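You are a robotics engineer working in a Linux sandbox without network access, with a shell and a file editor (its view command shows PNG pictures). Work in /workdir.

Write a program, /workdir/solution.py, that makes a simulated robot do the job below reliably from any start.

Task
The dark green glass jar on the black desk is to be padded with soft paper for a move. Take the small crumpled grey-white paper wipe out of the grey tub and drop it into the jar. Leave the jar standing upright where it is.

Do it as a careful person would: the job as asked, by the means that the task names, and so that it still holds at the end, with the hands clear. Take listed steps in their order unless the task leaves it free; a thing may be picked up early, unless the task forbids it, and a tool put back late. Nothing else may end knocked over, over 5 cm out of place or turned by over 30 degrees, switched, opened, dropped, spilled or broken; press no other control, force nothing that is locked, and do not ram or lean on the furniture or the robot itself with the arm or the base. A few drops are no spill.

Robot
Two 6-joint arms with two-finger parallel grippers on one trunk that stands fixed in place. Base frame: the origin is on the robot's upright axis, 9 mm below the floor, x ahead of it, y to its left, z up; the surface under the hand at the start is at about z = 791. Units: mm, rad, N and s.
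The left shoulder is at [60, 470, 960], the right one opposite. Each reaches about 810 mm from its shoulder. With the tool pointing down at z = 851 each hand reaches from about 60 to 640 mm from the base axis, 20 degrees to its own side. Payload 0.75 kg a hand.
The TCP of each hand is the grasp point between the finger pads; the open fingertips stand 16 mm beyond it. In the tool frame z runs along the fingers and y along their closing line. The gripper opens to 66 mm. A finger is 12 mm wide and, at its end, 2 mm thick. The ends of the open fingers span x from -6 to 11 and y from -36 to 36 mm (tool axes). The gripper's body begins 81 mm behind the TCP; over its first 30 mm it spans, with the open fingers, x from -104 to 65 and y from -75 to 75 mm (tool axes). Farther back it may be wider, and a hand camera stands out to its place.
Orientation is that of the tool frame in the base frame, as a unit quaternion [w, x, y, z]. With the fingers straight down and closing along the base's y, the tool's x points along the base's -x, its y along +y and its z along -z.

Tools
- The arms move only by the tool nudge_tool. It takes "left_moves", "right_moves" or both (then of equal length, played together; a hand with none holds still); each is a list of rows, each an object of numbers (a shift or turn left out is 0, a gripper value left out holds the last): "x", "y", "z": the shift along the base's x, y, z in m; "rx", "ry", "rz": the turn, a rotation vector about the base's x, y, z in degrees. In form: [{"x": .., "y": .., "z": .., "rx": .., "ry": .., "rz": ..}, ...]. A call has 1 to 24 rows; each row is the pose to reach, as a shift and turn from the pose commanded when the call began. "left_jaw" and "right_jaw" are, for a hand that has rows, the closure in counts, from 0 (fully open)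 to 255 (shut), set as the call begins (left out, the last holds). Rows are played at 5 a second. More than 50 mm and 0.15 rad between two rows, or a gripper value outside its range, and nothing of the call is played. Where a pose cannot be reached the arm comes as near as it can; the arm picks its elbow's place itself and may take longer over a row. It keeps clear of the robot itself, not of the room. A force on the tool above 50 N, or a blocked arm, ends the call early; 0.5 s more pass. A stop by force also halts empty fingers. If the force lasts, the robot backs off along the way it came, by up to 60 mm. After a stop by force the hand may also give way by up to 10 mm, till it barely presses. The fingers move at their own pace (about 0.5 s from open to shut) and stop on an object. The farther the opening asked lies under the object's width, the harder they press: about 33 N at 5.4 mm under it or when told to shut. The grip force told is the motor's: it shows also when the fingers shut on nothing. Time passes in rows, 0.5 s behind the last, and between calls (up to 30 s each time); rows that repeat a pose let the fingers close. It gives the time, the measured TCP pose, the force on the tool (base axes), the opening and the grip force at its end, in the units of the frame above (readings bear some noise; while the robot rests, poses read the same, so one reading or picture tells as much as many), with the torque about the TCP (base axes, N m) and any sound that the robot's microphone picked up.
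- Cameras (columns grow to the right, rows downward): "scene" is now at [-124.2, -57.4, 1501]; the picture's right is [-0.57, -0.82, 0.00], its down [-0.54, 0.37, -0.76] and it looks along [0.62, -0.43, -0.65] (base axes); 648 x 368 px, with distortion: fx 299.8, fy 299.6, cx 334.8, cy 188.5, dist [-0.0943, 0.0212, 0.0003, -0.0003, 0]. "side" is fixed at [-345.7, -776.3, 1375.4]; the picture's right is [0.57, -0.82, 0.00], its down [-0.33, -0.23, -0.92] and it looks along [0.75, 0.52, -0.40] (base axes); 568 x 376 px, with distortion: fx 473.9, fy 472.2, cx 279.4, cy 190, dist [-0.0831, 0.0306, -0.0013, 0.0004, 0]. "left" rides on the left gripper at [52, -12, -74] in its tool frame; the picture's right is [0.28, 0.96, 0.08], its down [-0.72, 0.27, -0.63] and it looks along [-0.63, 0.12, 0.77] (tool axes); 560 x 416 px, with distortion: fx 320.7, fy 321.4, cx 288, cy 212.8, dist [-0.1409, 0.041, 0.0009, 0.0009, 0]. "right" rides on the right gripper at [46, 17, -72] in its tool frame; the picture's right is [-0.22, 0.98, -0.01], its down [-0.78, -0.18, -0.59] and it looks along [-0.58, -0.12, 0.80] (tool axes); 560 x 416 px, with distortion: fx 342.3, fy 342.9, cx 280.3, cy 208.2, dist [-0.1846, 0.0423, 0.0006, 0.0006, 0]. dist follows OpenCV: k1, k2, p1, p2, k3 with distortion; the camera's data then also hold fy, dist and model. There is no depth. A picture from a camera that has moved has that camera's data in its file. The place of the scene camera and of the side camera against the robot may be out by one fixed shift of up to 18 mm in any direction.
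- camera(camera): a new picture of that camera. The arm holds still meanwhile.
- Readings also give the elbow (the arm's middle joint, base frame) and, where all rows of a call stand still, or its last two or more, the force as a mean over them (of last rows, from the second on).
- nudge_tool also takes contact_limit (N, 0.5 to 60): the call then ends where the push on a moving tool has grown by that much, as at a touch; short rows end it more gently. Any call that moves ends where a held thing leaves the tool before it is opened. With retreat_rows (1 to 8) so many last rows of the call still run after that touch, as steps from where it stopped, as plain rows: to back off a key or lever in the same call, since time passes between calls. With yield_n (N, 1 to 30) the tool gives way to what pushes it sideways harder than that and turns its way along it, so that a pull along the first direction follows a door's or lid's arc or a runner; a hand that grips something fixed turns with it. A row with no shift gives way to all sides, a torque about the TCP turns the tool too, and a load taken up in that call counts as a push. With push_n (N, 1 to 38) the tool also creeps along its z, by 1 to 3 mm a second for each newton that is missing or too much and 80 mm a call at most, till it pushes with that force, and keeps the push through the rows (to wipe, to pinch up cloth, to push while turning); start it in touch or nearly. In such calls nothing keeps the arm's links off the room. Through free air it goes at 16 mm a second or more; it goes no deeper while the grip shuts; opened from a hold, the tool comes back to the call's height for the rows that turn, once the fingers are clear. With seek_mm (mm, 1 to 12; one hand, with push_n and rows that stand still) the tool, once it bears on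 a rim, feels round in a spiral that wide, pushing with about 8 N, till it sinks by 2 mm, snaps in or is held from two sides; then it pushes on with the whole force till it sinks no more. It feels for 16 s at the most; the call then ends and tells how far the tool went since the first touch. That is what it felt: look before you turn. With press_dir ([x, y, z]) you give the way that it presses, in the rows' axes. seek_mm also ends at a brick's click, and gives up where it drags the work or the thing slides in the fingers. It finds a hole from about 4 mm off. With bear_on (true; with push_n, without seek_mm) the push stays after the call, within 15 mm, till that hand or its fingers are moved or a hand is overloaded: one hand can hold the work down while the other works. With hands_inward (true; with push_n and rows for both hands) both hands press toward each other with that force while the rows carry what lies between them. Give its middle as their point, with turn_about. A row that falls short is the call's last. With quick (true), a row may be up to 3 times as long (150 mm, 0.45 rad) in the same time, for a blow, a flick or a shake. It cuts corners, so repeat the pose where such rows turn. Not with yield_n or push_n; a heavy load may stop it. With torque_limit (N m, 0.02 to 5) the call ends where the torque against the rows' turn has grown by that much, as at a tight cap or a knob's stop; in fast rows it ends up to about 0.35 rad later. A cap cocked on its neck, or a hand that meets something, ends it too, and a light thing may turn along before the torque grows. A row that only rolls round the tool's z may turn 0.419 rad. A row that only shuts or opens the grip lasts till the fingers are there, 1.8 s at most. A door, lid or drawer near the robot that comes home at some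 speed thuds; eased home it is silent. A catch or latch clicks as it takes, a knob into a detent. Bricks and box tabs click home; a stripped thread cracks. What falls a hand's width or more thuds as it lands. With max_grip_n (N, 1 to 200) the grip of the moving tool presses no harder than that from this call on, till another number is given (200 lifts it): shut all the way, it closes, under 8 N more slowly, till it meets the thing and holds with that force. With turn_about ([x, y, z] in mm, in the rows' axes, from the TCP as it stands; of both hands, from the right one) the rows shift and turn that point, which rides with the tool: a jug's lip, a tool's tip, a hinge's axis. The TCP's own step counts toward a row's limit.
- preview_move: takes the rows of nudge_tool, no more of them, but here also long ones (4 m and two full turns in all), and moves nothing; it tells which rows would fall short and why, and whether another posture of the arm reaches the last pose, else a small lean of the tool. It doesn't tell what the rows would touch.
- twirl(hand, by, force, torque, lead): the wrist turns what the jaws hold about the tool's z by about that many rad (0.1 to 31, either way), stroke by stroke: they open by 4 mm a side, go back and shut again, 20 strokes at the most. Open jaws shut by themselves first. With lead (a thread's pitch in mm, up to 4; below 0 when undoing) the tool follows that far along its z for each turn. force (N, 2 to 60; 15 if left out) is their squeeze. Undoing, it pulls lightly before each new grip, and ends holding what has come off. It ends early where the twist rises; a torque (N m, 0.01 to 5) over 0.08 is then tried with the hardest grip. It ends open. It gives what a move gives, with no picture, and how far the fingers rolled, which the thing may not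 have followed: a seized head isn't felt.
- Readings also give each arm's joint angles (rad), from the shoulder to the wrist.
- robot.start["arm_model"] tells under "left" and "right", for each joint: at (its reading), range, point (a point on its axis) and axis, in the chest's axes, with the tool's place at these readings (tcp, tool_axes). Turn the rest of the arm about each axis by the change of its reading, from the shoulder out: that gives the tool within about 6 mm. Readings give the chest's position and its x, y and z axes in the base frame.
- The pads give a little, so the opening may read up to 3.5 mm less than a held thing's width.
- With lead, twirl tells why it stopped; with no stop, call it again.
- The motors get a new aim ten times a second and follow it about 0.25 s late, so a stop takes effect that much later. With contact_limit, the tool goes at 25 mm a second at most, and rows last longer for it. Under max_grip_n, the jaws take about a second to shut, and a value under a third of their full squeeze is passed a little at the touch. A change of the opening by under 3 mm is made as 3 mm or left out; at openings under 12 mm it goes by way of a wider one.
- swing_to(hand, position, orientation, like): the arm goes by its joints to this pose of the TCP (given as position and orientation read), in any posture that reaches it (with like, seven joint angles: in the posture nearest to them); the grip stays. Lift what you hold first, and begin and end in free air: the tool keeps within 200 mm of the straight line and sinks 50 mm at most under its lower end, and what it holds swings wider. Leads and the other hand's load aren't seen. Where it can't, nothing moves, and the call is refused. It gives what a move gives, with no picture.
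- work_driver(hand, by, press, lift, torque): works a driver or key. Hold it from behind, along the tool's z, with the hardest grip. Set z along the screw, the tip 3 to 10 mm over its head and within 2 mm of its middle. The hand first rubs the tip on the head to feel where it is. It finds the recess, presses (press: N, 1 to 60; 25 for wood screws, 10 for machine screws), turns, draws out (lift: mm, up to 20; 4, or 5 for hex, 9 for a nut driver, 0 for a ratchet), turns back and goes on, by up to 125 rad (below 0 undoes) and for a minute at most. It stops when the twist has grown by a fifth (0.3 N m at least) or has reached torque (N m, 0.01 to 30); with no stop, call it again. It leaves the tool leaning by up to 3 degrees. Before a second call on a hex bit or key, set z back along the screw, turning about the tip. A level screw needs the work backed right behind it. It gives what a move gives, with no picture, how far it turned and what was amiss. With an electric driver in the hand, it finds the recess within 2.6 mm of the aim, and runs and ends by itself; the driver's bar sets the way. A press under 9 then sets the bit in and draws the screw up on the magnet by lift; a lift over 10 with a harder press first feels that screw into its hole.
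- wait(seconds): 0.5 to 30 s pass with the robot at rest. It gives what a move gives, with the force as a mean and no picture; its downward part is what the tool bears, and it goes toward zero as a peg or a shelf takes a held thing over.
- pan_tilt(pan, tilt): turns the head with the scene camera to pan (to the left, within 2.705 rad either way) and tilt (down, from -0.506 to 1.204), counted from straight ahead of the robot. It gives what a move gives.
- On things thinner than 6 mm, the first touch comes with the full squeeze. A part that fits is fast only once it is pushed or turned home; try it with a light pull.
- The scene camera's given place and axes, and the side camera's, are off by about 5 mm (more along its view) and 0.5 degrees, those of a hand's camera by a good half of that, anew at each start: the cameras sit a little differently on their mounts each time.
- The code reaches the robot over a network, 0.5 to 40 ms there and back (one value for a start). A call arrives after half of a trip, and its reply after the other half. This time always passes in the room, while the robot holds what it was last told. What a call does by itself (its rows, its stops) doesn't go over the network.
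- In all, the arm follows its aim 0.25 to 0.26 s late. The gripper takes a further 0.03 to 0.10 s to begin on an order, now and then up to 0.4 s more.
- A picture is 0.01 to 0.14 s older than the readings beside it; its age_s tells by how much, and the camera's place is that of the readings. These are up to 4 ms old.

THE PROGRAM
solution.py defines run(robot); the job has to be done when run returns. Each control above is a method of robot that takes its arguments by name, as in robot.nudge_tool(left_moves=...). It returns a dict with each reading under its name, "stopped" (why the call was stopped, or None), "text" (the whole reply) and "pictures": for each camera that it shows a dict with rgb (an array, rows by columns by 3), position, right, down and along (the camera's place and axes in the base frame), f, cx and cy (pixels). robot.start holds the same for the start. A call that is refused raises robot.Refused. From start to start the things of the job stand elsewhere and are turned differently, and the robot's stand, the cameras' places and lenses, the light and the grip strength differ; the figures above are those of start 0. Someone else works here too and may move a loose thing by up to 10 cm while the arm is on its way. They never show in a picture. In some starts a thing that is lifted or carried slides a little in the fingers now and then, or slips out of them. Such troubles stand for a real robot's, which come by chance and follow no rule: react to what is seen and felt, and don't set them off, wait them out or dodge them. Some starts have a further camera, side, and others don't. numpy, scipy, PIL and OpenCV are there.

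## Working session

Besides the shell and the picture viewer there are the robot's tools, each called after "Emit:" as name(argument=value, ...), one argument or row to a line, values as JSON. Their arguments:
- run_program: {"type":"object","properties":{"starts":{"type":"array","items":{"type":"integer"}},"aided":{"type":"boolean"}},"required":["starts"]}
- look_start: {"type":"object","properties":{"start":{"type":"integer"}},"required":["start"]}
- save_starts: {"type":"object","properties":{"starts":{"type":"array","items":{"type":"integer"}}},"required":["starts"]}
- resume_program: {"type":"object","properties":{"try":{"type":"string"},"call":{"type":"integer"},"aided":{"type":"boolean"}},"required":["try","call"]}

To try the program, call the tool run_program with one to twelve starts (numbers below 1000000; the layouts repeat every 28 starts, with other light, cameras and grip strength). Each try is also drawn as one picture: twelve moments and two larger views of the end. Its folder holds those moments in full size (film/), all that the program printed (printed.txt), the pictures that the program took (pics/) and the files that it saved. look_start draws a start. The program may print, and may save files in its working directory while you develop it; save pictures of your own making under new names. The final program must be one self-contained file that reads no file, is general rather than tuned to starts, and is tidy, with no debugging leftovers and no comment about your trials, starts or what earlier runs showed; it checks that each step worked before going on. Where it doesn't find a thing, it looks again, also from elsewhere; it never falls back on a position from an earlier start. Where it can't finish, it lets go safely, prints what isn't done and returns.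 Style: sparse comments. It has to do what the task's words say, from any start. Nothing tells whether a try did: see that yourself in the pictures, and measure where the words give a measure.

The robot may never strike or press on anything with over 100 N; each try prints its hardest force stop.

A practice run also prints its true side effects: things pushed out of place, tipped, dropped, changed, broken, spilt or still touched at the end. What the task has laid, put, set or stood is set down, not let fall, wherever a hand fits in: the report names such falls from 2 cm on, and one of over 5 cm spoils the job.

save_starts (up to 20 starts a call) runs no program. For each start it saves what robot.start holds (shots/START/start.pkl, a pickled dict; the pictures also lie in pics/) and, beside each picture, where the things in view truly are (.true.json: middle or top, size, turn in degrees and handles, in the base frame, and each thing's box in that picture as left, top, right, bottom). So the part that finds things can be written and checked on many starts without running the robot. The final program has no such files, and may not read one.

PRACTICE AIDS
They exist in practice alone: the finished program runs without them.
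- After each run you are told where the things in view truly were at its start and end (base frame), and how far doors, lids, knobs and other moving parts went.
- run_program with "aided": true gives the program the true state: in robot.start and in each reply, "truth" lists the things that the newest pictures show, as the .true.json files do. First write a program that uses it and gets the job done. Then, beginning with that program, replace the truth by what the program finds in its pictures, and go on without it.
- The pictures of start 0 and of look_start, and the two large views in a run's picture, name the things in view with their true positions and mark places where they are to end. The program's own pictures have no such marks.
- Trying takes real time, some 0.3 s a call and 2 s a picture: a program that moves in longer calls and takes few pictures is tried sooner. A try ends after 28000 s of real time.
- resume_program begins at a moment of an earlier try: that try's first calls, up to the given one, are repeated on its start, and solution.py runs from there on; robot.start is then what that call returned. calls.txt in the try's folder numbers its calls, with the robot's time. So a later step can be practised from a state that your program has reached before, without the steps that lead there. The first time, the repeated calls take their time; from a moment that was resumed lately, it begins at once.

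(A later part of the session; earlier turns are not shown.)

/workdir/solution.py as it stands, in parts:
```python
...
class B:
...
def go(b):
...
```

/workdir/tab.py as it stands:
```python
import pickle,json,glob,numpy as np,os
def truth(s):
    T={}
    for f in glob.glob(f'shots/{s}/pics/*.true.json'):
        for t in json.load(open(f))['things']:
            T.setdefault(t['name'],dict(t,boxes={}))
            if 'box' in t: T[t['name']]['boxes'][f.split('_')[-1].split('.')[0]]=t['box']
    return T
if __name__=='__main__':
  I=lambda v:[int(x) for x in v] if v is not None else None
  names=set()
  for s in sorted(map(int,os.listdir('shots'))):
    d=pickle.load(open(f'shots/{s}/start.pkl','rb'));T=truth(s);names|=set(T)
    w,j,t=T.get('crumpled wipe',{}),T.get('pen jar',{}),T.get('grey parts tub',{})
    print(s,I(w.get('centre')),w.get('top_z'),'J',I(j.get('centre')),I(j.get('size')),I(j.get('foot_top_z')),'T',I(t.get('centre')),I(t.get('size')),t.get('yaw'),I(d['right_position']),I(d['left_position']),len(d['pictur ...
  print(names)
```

View /workdir/pics/m.png

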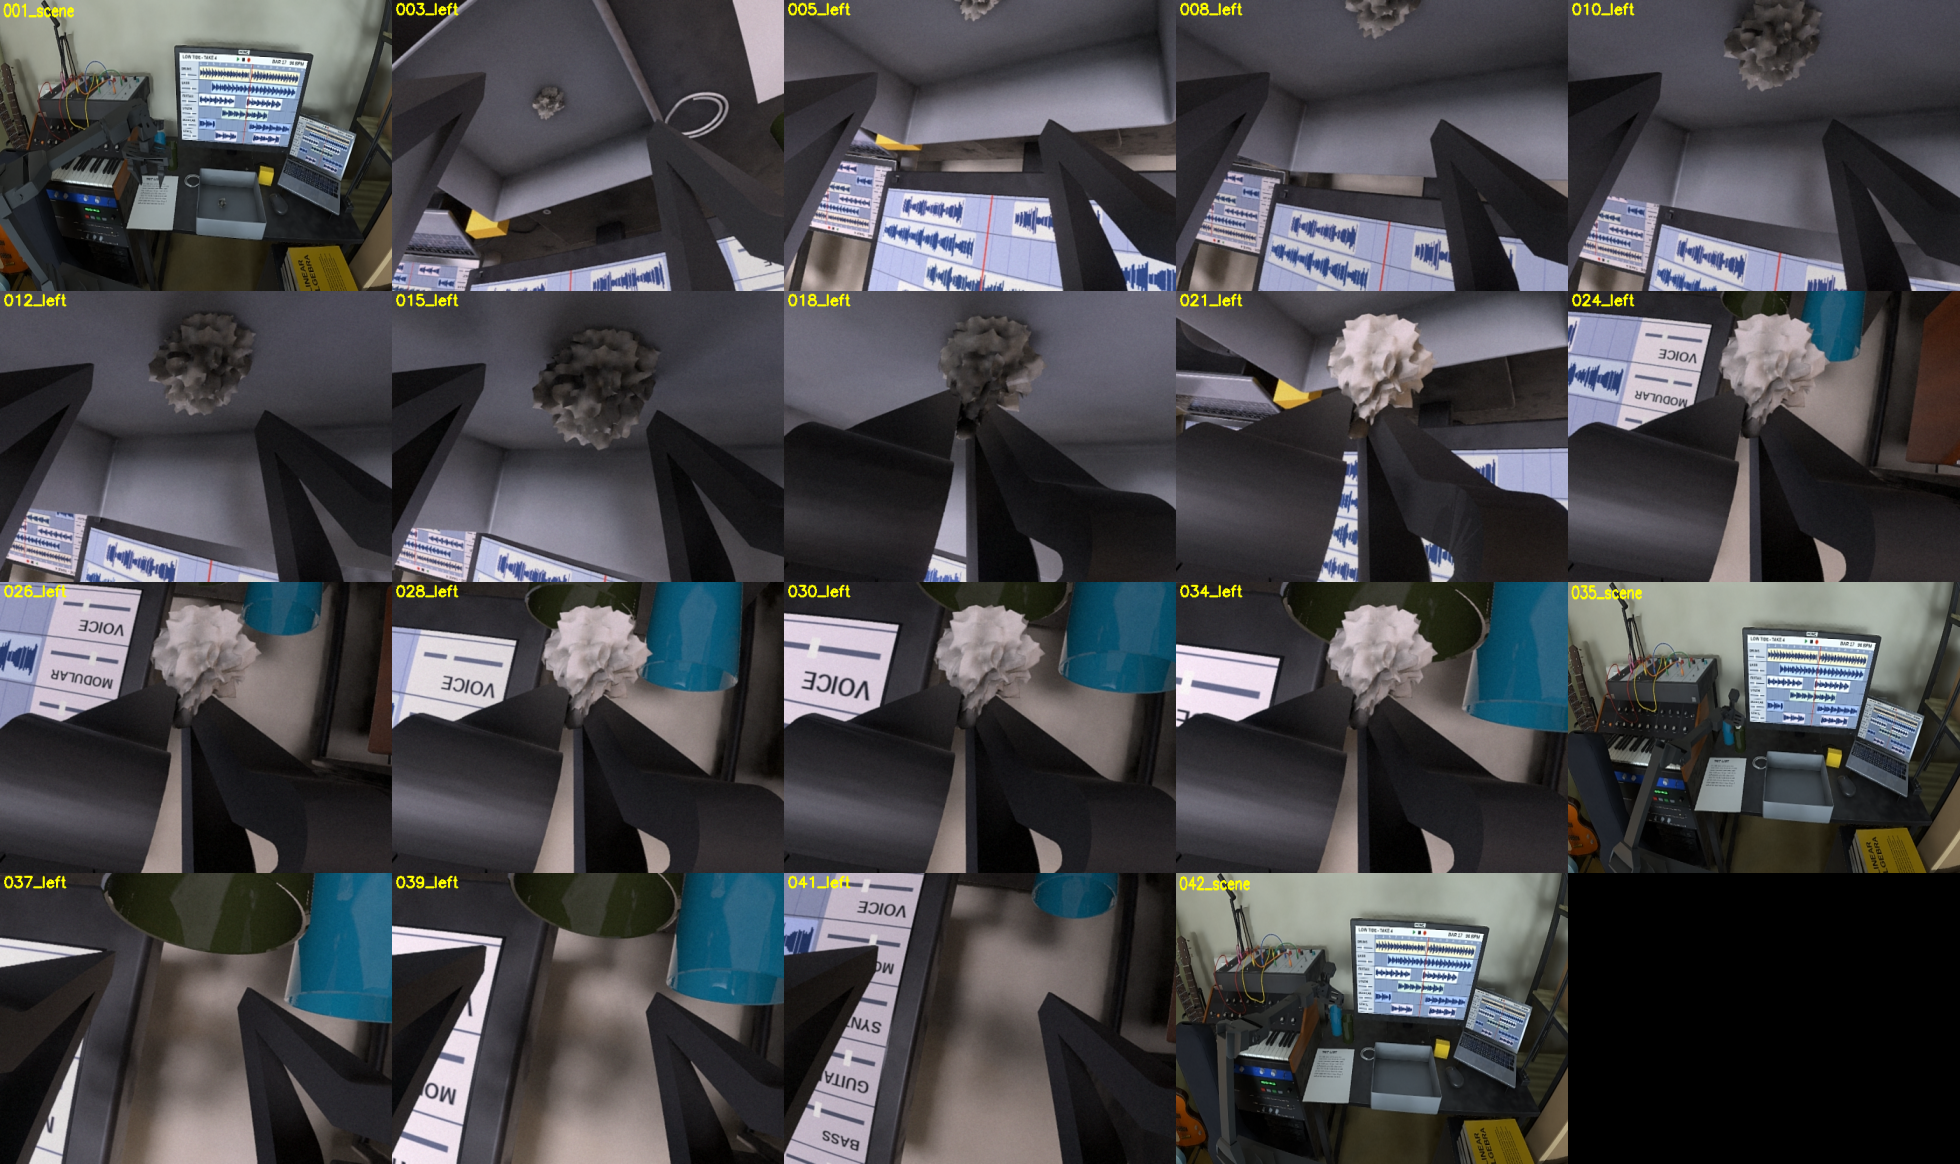

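```bash
cd /workdir; cat > room.py <<'E'
from tab import *
import cv2
from scipy.optimize import least_squares
np.set_printoptions(suppress=True,precision=1,linewidth=200)
def proj(p,X):
    R=np.array([p['right'],p['down'],p['along']]);v=R@(np.array(X)-p['position']);x,y=v[:2]/v[2];k=p['dist'];r=x*x+y*y;g=1+k[0]*r+k[1]*r*r
    return np.array([p['f']*(x*g+2*k[2]*x*y+k[3]*(r+2*x*x))+p['cx'],p['fy']*(y*g+k[2]*(r+2*y*y)+2*k[3]*x*y)+p['cy']])
def TT(s):
    T=truth(s)
    if s+28<40: T={**truth(s+28),**T}
    return T
def ray(p,uv):
    K=np.array([[p['f'],0,p['cx']],[0,p['fy'],p['cy']],[0,0,1]]);n=cv2.undistortPoints(np.array(uv,float).reshape(-1,1,2),K,p['dist']).reshape(-1,2)
    return np.c_[n,np.ones(len(n))]@np.array([p['right'],p['down'],p['along']])
if __name__=='__main__':
  for s in range(28):
    T=TT(s);j=T['pen jar'];sc=(j['foot_top_z'][0]-9)/750;W=np.array(T['crumpled wipe']['centre'])
    y=None
    for n in ['grey parts tub','orange patch cable source plug']:
        if n in T:y=T[n]['yaw']+90
    ks=[np.array(t['centre']) for n,t in T.items() if n.endswith('key') and 'sharp' not in n]
    if y is None and len(ks)>1:
        ks.sort(key=lambda k:k[1]);d=ks[-1]-ks[0];y=np.degrees(np.arctan2(d[1],d[0]))-90
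    if y is None: print(s,'?',list(T));continue
    a=np.radians(y);M=np.array([[np.cos(a),np.sin(a),0],[-np.sin(a),np.cos(a),0],[0,0,1]])
    f=lambda n:(M@(np.array(T[n]['centre'])-W)/sc).round() if n in T else None
    J=np.array(j['centre']);sy=470 if s not in(0,20,23) else -470
    print(s,'yaw %.0f sc %.2f head %.0f radial %.0f'%(y,sc,np.degrees(np.arctan2(J[1],J[0]+130)),np.degrees(np.arctan2(J[1]-sy,J[0]-60))),'jar',f('pen jar'),'key',f('synthesizer high b key'),'tub',f('grey parts tub'),f('drinking glass'))
E
python3 room.py; python3 - <<'E'
import cv2,pickle,numpy as np
ims=[]
for s,c in [(16,'scene'),(16,'side'),(20,'scene'),(4,'side')]:
    a=pickle.load(open(f'/workdir/shots/{s}/start.pkl','rb'))['pictures'][c]['rgb'][...,::-1]
    im=np.zeros((376,648,3),np.uint8);im[:a.shape[0],:a.shape[1]]=(255*(a/255)**.6);ims.append(im)
cv2.imwrite('/workdir/pics/g.png',cv2.resize(np.vstack([np.hstack(ims[:2]),np.hstack(ims[2:])]),None,fx=1.5,fy=1.5))
E
```

```text
0 yaw -40 sc 1.04 head -34 radial -8 jar [194. 251.  46.] key None tub [-19. -28.  30.] None
1 yaw 6 sc 1.00 head 12 radial -33 jar [202. 253.  48.] key [  2. 547.  93.] tub [-19. -28.  29.] None
2 yaw 5 sc 1.00 head 11 radial -31 jar [220. 248.  48.] key [  3. 548.  93.] tub [-20. -28.  30.] None
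3 yaw 49 sc 1.04 head 42 radial 20 jar [203. 267.  45.] key [  8. 538.  89.] tub None None
4 yaw 42 sc 1.04 head 38 radial 12 jar [188. 314.  47.] key [ -5. 540.  92.] tub None None
5 yaw 3 sc 0.91 head 9 radial -35 jar [227. 252.  45.] key [  7. 539.  91.] tub [-20. -30.  33.] [273. 362.  55.]
6 yaw 4 sc 0.90 head 18 radial -25 jar [235. 297.  47.] key [  0. 546.  92.] tub [-20. -30.  30.] None
7 yaw 2 sc 0.90 head 17 radial -27 jar [223. 263.  45.] key [  0. 547.  90.] tub [-20. -30.  31.] None
8 yaw 50 sc 1.04 head 38 radial 16 jar [210. 200.  47.] key [ -3. 538.  92.] tub None None
9 yaw 7 sc 0.94 head 16 radial -25 jar [222. 269.  44.] key [  3. 545.  89.] tub [-17. -26.  35.] None
10 yaw -1 sc 0.91 head 5 radial -35 jar [217. 218.  44.] key [ -6. 547.  89.] tub [-22. -25.  34.] None
11 yaw -2 sc 0.91 head 8 radial -33 jar [216. 205.  46.] key [ -3. 533.  90.] tub [-20. -29.  30.] None
12 yaw -1 sc 1.02 head 13 radial -32 jar [192. 281.  47.] key [ -4. 541.  91.] tub [-18. -28.  28.] None
13 yaw 39 sc 1.05 head 38 radial 13 jar [224. 315.  47.] key [  1. 537.  92.] tub None None
14 yaw 7 sc 0.92 head 24 radial -18 jar [229. 286.  47.] key [  1. 542.  93.] tub [-20. -28.  31.] None
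15 yaw 5 sc 1.02 head 17 radial -16 jar [218. 212.  47.] key None tub [-19. -29.  29.] None
16 yaw 5 sc 1.03 head 19 radial -12 jar [208. 297.  47.] key [ -7. 541.  92.] tub None None
17 yaw 44 sc 0.91 head 53 radial 37 jar [333. 321.  47.] key [ -5. 539.  92.] tub [-17. -28.  29.] None
18 yaw -7 sc 0.93 head 8 radial -32 jar [220. 326.  44.] key [ -0. 544.  90.] tub [-16. -26.  33.] None
19 yaw -4 sc 0.93 head 13 radial -32 jar [196. 387.  45.] key [  2. 551.  90.] tub [-16. -26.  34.] None
20 yaw -5 sc 1.03 head -19 radial 17 jar [205. 284.  48.] key None tub None None
21 ? ['crumpled wipe', 'pen jar']
22 yaw 2 sc 0.93 head 8 radial -37 jar [229. 168.  45.] key [ 12. 541.  89.] tub [-16. -24.  34.] [270. 364.  47.]
23 yaw -40 sc 1.02 head -52 radial -39 jar [320. 336.  48.] key [ -3. 546.  93.] tub [-19. -27.  29.] None
24 yaw -7 sc 1.02 head 13 radial -24 jar [240. 304.  47.] key [ -3. 536.  91.] tub [-18. -28.  29.] None
25 yaw -7 sc 0.93 head 0 radial -41 jar [221. 184.  47.] key [ -4. 544.  93.] tub [-18. -27.  29.] None
26 yaw 0 sc 1.01 head 12 radial -27 jar [258. 303.  46.] key [ -5. 537.  91.] tub [-20. -30.  31.] None
27 yaw 3 sc 0.91 head 15 radial -26 jar [212. 279.  47.] key [  3. 540.  91.] tub [-19. -26.  29.] None
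```

View /workdir/pics/g.png

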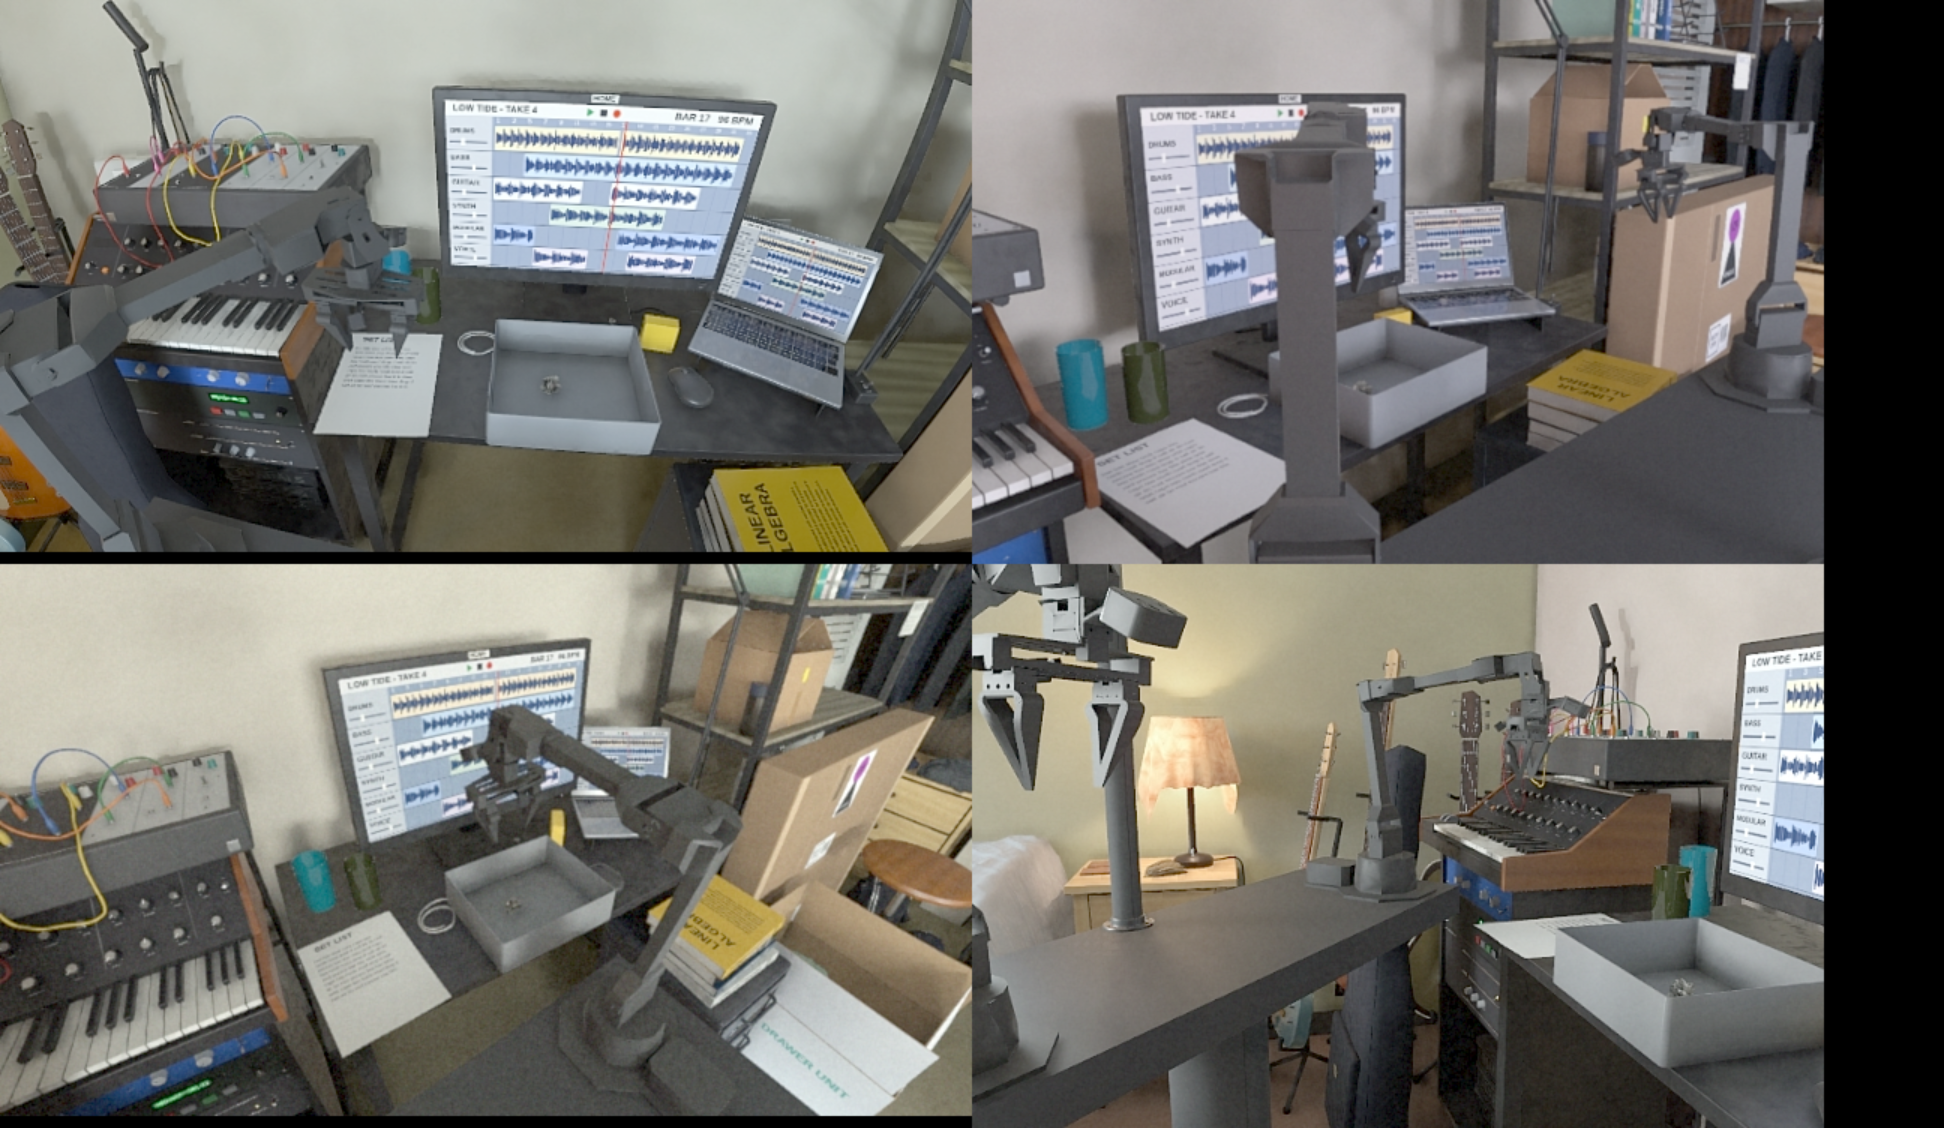

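```bash
cd /workdir; cat > room2.py <<'E'
from room import *
YAW={0:-40,1:6,2:5,3:49,4:42,5:3,6:4,7:2,8:50,9:7,10:-1,11:-2,12:-1,13:39,14:7,15:5,16:5,17:44,18:-7,19:-4,20:-5,21:45,22:2,23:-40,24:-7,25:-7,26:0,27:3}
def desk(s):
    T=TT(s%28);sc=(T['pen jar']['foot_top_z'][0]-9)/750;W=np.array(T['crumpled wipe']['centre']);W[2]=T['pen jar']['foot_top_z'][0]
    a=np.radians(YAW[s%28]);M=np.array([[np.cos(a),np.sin(a),0],[-np.sin(a),np.cos(a),0],[0,0,1]])
    return M,W,sc
def tri(obs):
    A=np.zeros((3,3));b=np.zeros(3)
    for s,c,uv in obs:
        p=pickle.load(open(f'shots/{s}/start.pkl','rb'))['pictures'][c];M,W,sc=desk(s)
        d=M@ray(p,np.array(uv)/1.5)[0];d/=np.linalg.norm(d);o=M@(p['position']-W)/sc;Q=np.eye(3)-np.outer(d,d);A+=Q;b+=Q@o
    return np.linalg.solve(A,b)
if __name__=='__main__':
    print('mon bl',tri([(16,'scene',(444,277)),(20,'scene',(367,850-564)),(16,'side',(1140-972,346))]))
    print('mon tl',tri([(16,'scene',(433,90)),(20,'scene',(320,666-564)),(16,'side',(1122-972,96))]))
    print('mon tr',tri([(16,'scene',(776,100)),(20,'scene',(590,640-564)),(16,'side',(1405-972,94))]))
    print('syn ft',tri([(16,'scene',(296,363)),(20,'scene',(279,995-564)),(16,'side',(1097-972,465)),(4,'side',(1503-972,866-564))]))
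    print('syn top',tri([(20,'scene',(245,858-564)),(4,'side',(1628-972,794-564)),(16,'side',(992-972,312))]))
    print('mod',tri([(16,'scene',(350,178)),(20,'scene',(243,810-564)),(16,'side',(1040-972,230)),(4,'side',(1608-972,741-564))]))
    print('tub',tri([(16,'scene',(487,416)),(20,'scene',(502,936-564)),(16,'side',(1372-972,398))]))
E
python3 room2.py
```

```text
mon bl [270.8 264.5 109.1]
mon tl [272.  270.  539.6]
mon tr [ 279.2 -407.5  538.3]
syn ft [-70.9 507.  115.6]
syn top [197.6 512.4 251. ]
mod [138.4 455.9 371.4]
tub [-140.5  123.   100.2]
```

```bash
cd /workdir; cat > fr.py <<'E'
import pickle,sys,numpy as np
from scipy.spatial.transform import Rotation as Ro
from scipy.optimize import least_squares
np.set_printoptions(suppress=True,precision=1,linewidth=200)
def fk(m,q):
    R=np.eye(3);t=np.zeros(3);pts=[]
    for a,p,q0,qi in zip(m['axis'],m['point'],m['at'],q):
        pts.append(R@p+t)
        r=Ro.from_rotvec(np.array(a)*(qi-q0)).as_matrix();t=t+R@(p-r@p);R=R@r
    return R@m['tcp']+t+[0,0,960],R@np.array(m['tool_axes']).T,pts
def ik(m,P,R,q0):
    def f(q):
        p,r,_=fk(m,q);return np.r_[p-P,200*Ro.from_matrix(r@R.T).as_rotvec(),q[2]]
    return least_squares(f,q0).x
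def pose(o,h):
    q=o[h+'_orientation'];return np.array(o[h+'_position']),Ro.from_quat(q[1:]+q[:1]).as_matrix()
if __name__=='__main__':
  import importlib.util,re
  for s,h in [(16,'left'),(19,'left')]:
    L=pickle.load(open(f'runs/003_start{s}/log.pkl','rb'))
    sp=importlib.util.spec_from_file_location('x',f'runs/003_start{s}/solution.py');X=importlib.util.module_from_spec(sp);sp.loader.exec_module(X)
    m=L[0][1]['arm_model'][h]
    class Rb:
        start=L[0][1];i=0;P,R=pose(L[0][1],h);q=np.array(L[0][1][h+'_joint angles'])
        def camera(s,**k):s.i+=1;return L[s.i][1]
        def nudge_tool(s,**k):
            s.i+=1;o=L[s.i][1]
            if h+'_moves' in k and not o['stopped'] and s.i<(40 if m is None else 24):
                r=k[h+'_moves'][-1];s.P=s.P+1000*np.array([r['x'],r['y'],r['z']]);s.R=Ro.from_rotvec([r['rx'],r['ry'],r['rz']],degrees=True).as_matrix()@s.R
                q=np.array(o[h+'_joint angles']);qc=ik(m,s.P,s.R,q);I=[0,1,3,4,5,6]
                sys.stderr.write(f'dq {(1000*(q-s.q)[I]).round()} lag {(1000*(qc-q)[I]).round()} elbow {q[3]} {qc[3]:.2f} cmd wrist {np.linalg.norm(s.P-200*s.R[:,2]-[60,470,960]):.0f} F {np.linalg.norm(o[h+"_contact_force"]):.0f}\n');s.q=q
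            return o
    X.print=lambda *a:0
    X.go(X.B(Rb()));print(flush=True)
E
python3 fr.py; cat runs/003_start19/calls.txt | sed -n 14,17p | cut -c1-300; python3 -c "
import pickle
L=pickle.load(open('runs/003_start19/log.pkl','rb'));print(L[14][1]['text'][-500:]);print(L[14][1].keys())"
```

```text
14 13.2 s nudge_tool
15 13.2 s camera
16 18.2 s nudge_tool
17 18.2 s camera
ght_position: [250.9, -399.0, 1083.5]
right_orientation: [-0.003, -0.175, 0.984, 0.006]
right_contact_force: [9.0, 3.5, 5.0]
right_torque: [-0.01, -0.2, -0.04]
right_opening: 66.0
right_grip_force: 0.1
right_joint angles: [0.344, -0.508, 0.0, 1.97, 0.012, 1.682, -0.009]
right_elbow: [-29.0, -502.1, 1251.1]
left joints allow a turn about the tool's z of: [2.967, -2.967]
chest position: [0.1, 0.0, 959.9]
chest axes: [[1.0, 0.0, 0.0], [0.0, 1.0, 0.0], [0.0, 0.0, 1.0]]
head pan, tilt: [-0.01, 1.031]
dict_keys(['stopped', 'text', 'time', 'left_position', 'left_orientation', 'left_contact_force', 'left_torque', 'left_opening', 'left_grip_force', 'left_joint angles', 'left_elbow', 'left hand out of reach, approached as far as the arm can', 'right_position', 'right_orientation', 'right_contact_force', 'right_torque', 'right_opening', 'right_grip_force', 'right_joint angles', 'right_elbow', "left joints allow a turn about the tool's z of", 'chest position', 'chest axes', 'head pan, tilt', 'truth', 'pictures'])dq [  49.  690. -775.   10.  -59. -673.] lag [  7.  11. -23. -10.   4.  -3.] elbow 0.696 0.67 cmd wrist 589 F 32
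dq [   7.  -27.  440.  -12. -908.   -7.] lag [  7. -16.  -6. -20.  -7.  18.] elbow 1.136 1.13 cmd wrist 541 F 18
dq [   2.  199. -185.    5.  -44.    2.] lag [  4.  13. -39. -25.   8.  23.] elbow 0.951 0.91 cmd wrist 567 F 27
dq [   0.  140. -124.   -8.  -17.    8.] lag [  3.  13. -45. -23.  24.  19.] elbow 0.827 0.78 cmd wrist 580 F 32
dq [  0.  58. -57.   0.  14.   0.] lag [  1.  15. -50. -16.  23.  11.] elbow 0.77 0.72 cmd wrist 585 F 33
dq [   0.  101. -152.   -2.   49.    0.] lag [ -1.  25. -69.  -7.  32.   3.] elbow 0.618 0.55 cmd wrist 596 F 38
dq [ -5.   3.  -7.  23.   2. -24.] lag [  2.  23. -63. -25.  29.  22.] elbow 0.611 0.55 cmd wrist 596 F 30
dq [ 0.  4. -9. -6.  3.  3.] lag [  2.  19. -54. -19.  26.  19.] elbow 0.602 0.55 cmd wrist 596 F 6
dq [   0. -147.  192.   -7.  -12.   14.] lag [  6. -38. -20. -21.  19.  18.] elbow 0.794 0.77 cmd wrist 580 F 35
dq [   3. -359.  168.   -5.  167.    2.] lag [  7. -41. -15. -17.  11.  15.] elbow 0.962 0.95 cmd wrist 563 F 12
dq [-518. -454.  665.   11. -457.   -9.] lag [  5. -33.  -1. -42.   1.  41.] elbow 1.627 1.63 cmd wrist 457 F 21
dq [   0.  169. -245.  -18.   59.   16.] lag [  1.  10. -29. -25.  17.  24.] elbow 1.382 1.35 cmd wrist 507 F 21
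dq [ 213.  420. -408.   16. -113. -924.] lag [  9.  23. -37. -16.  12.   1.] elbow 0.707 0.67 cmd wrist 589 F 32
dq [    9.   -75.   599.     5. -1253.   -29.] lag [  11.   12.  -11. -102.   -5.  106.] elbow 1.306 1.29 cmd wrist 517 F 8
dq [   2.  250. -205.  -31.  -40.   43.] lag [   9.   22.  -43. -100.    7.  104.] elbow 1.101 1.06 cmd wrist 550 F 24
dq [   0.  141. -174.    3.   15.   -3.] lag [  6.  23. -49. -82.  19.  81.] elbow 0.927 0.88 cmd wrist 571 F 28
dq [  0.  70. -86.   7.  16. -11.] lag [  4.  22. -52. -75.  29.  77.] elbow 0.841 0.79 cmd wrist 579 F 32
dq [ -2.  37. -54.   5.  21.  -5.] lag [   5.  100. -194.  -67.   96.   68.] elbow 0.787 0.59 cmd wrist 594 F 32
dq [ 0.  0. -2.  0.  0.  0.] lag [   5.  218. -414.  -56.  204.   57.] elbow 0.785 0.37 cmd wrist 603 F 34
dq [  0.   5. -14.  -2.  12.  -2.] lag [   5.  213. -400.  -54.  192.   59.] elbow 0.771 0.37 cmd wrist 603 F 21
dq [   0. -122.  178.  -10.  -19.   18.] lag [   6.   84. -212.  -62.   98.   66.] elbow 0.949 0.74 cmd wrist 584 F 32
dq [   0. -402.  274.    9.   89.  -11.] lag [   7.   45. -102.  -65.   31.   69.] elbow 1.223 1.12 cmd wrist 542 F 24
dq [-580. -759.  870.  -16.   84.   19.] lag [ 32.  59. -22. -95. -40. 120.] elbow 2.093 2.07 cmd wrist 358 F 16
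dq [ -12.  180. -175.   12.   -4.  -12.] lag [ 30.  89. -58. -84. -18. 101.] elbow 1.918 1.86 cmd wrist 408 F 15
```

```bash
cd /workdir; cat > a2.py <<'E'
from room import *
from fr import pose
L=pickle.load(open('runs/003_start19/log.pkl','rb'));o=L[14][1];print(o['left_joint angles'],[l for l in o['text'].split('\n') if 'reach' in l])
ims=[]
for s,h,ii in [(19,'left',(3,18,-2)),(0,'right',(3,18,-2)),(1,'left',(3,-6,-2))]:
    L=pickle.load(open(f'runs/003_start{s}/log.pkl','rb'))
    for i in ii:
        i%=len(L)
        while h not in L[i][1].get('pictures',{}):i+=1
        p=L[i][1]['pictures'][h];k=i
        while h+'_position' not in L[k][1]:k-=1
        P,R=pose(L[k][1],h);g=L[k][1][h+'_opening']/2
        a=(255*(p['rgb'][...,::-1]/255)**.6).astype(np.uint8).copy()
        for sg in(-1,1):
            pts=[(x,sg*(g+y),z) for z,xs,ys in[(16,(-6,11),(0,3)),(-25,(-25,13),(0,20))] for x in xs for y in ys]
            uv=np.array([proj(p,P+R@q) for q in pts]).astype(np.int32)
            cv2.polylines(a,[cv2.convexHull(uv)],True,(0,0,255),1)
        ims.append(a)
cv2.imwrite('pics/g.png',np.vstack([np.hstack(ims[i:i+3]) for i in(0,3,6)]))
E
python3 a2.py
```

```text
[1.145, 1.222, 0.0, 0.785, 0.005, 0.309, -0.007] ['left hand out of reach, approached as far as the arm can: row 1 (row 1: joint 2 at its end (1 is at the shoulder); short by 5.0 mm and 0.0 rad)']
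```

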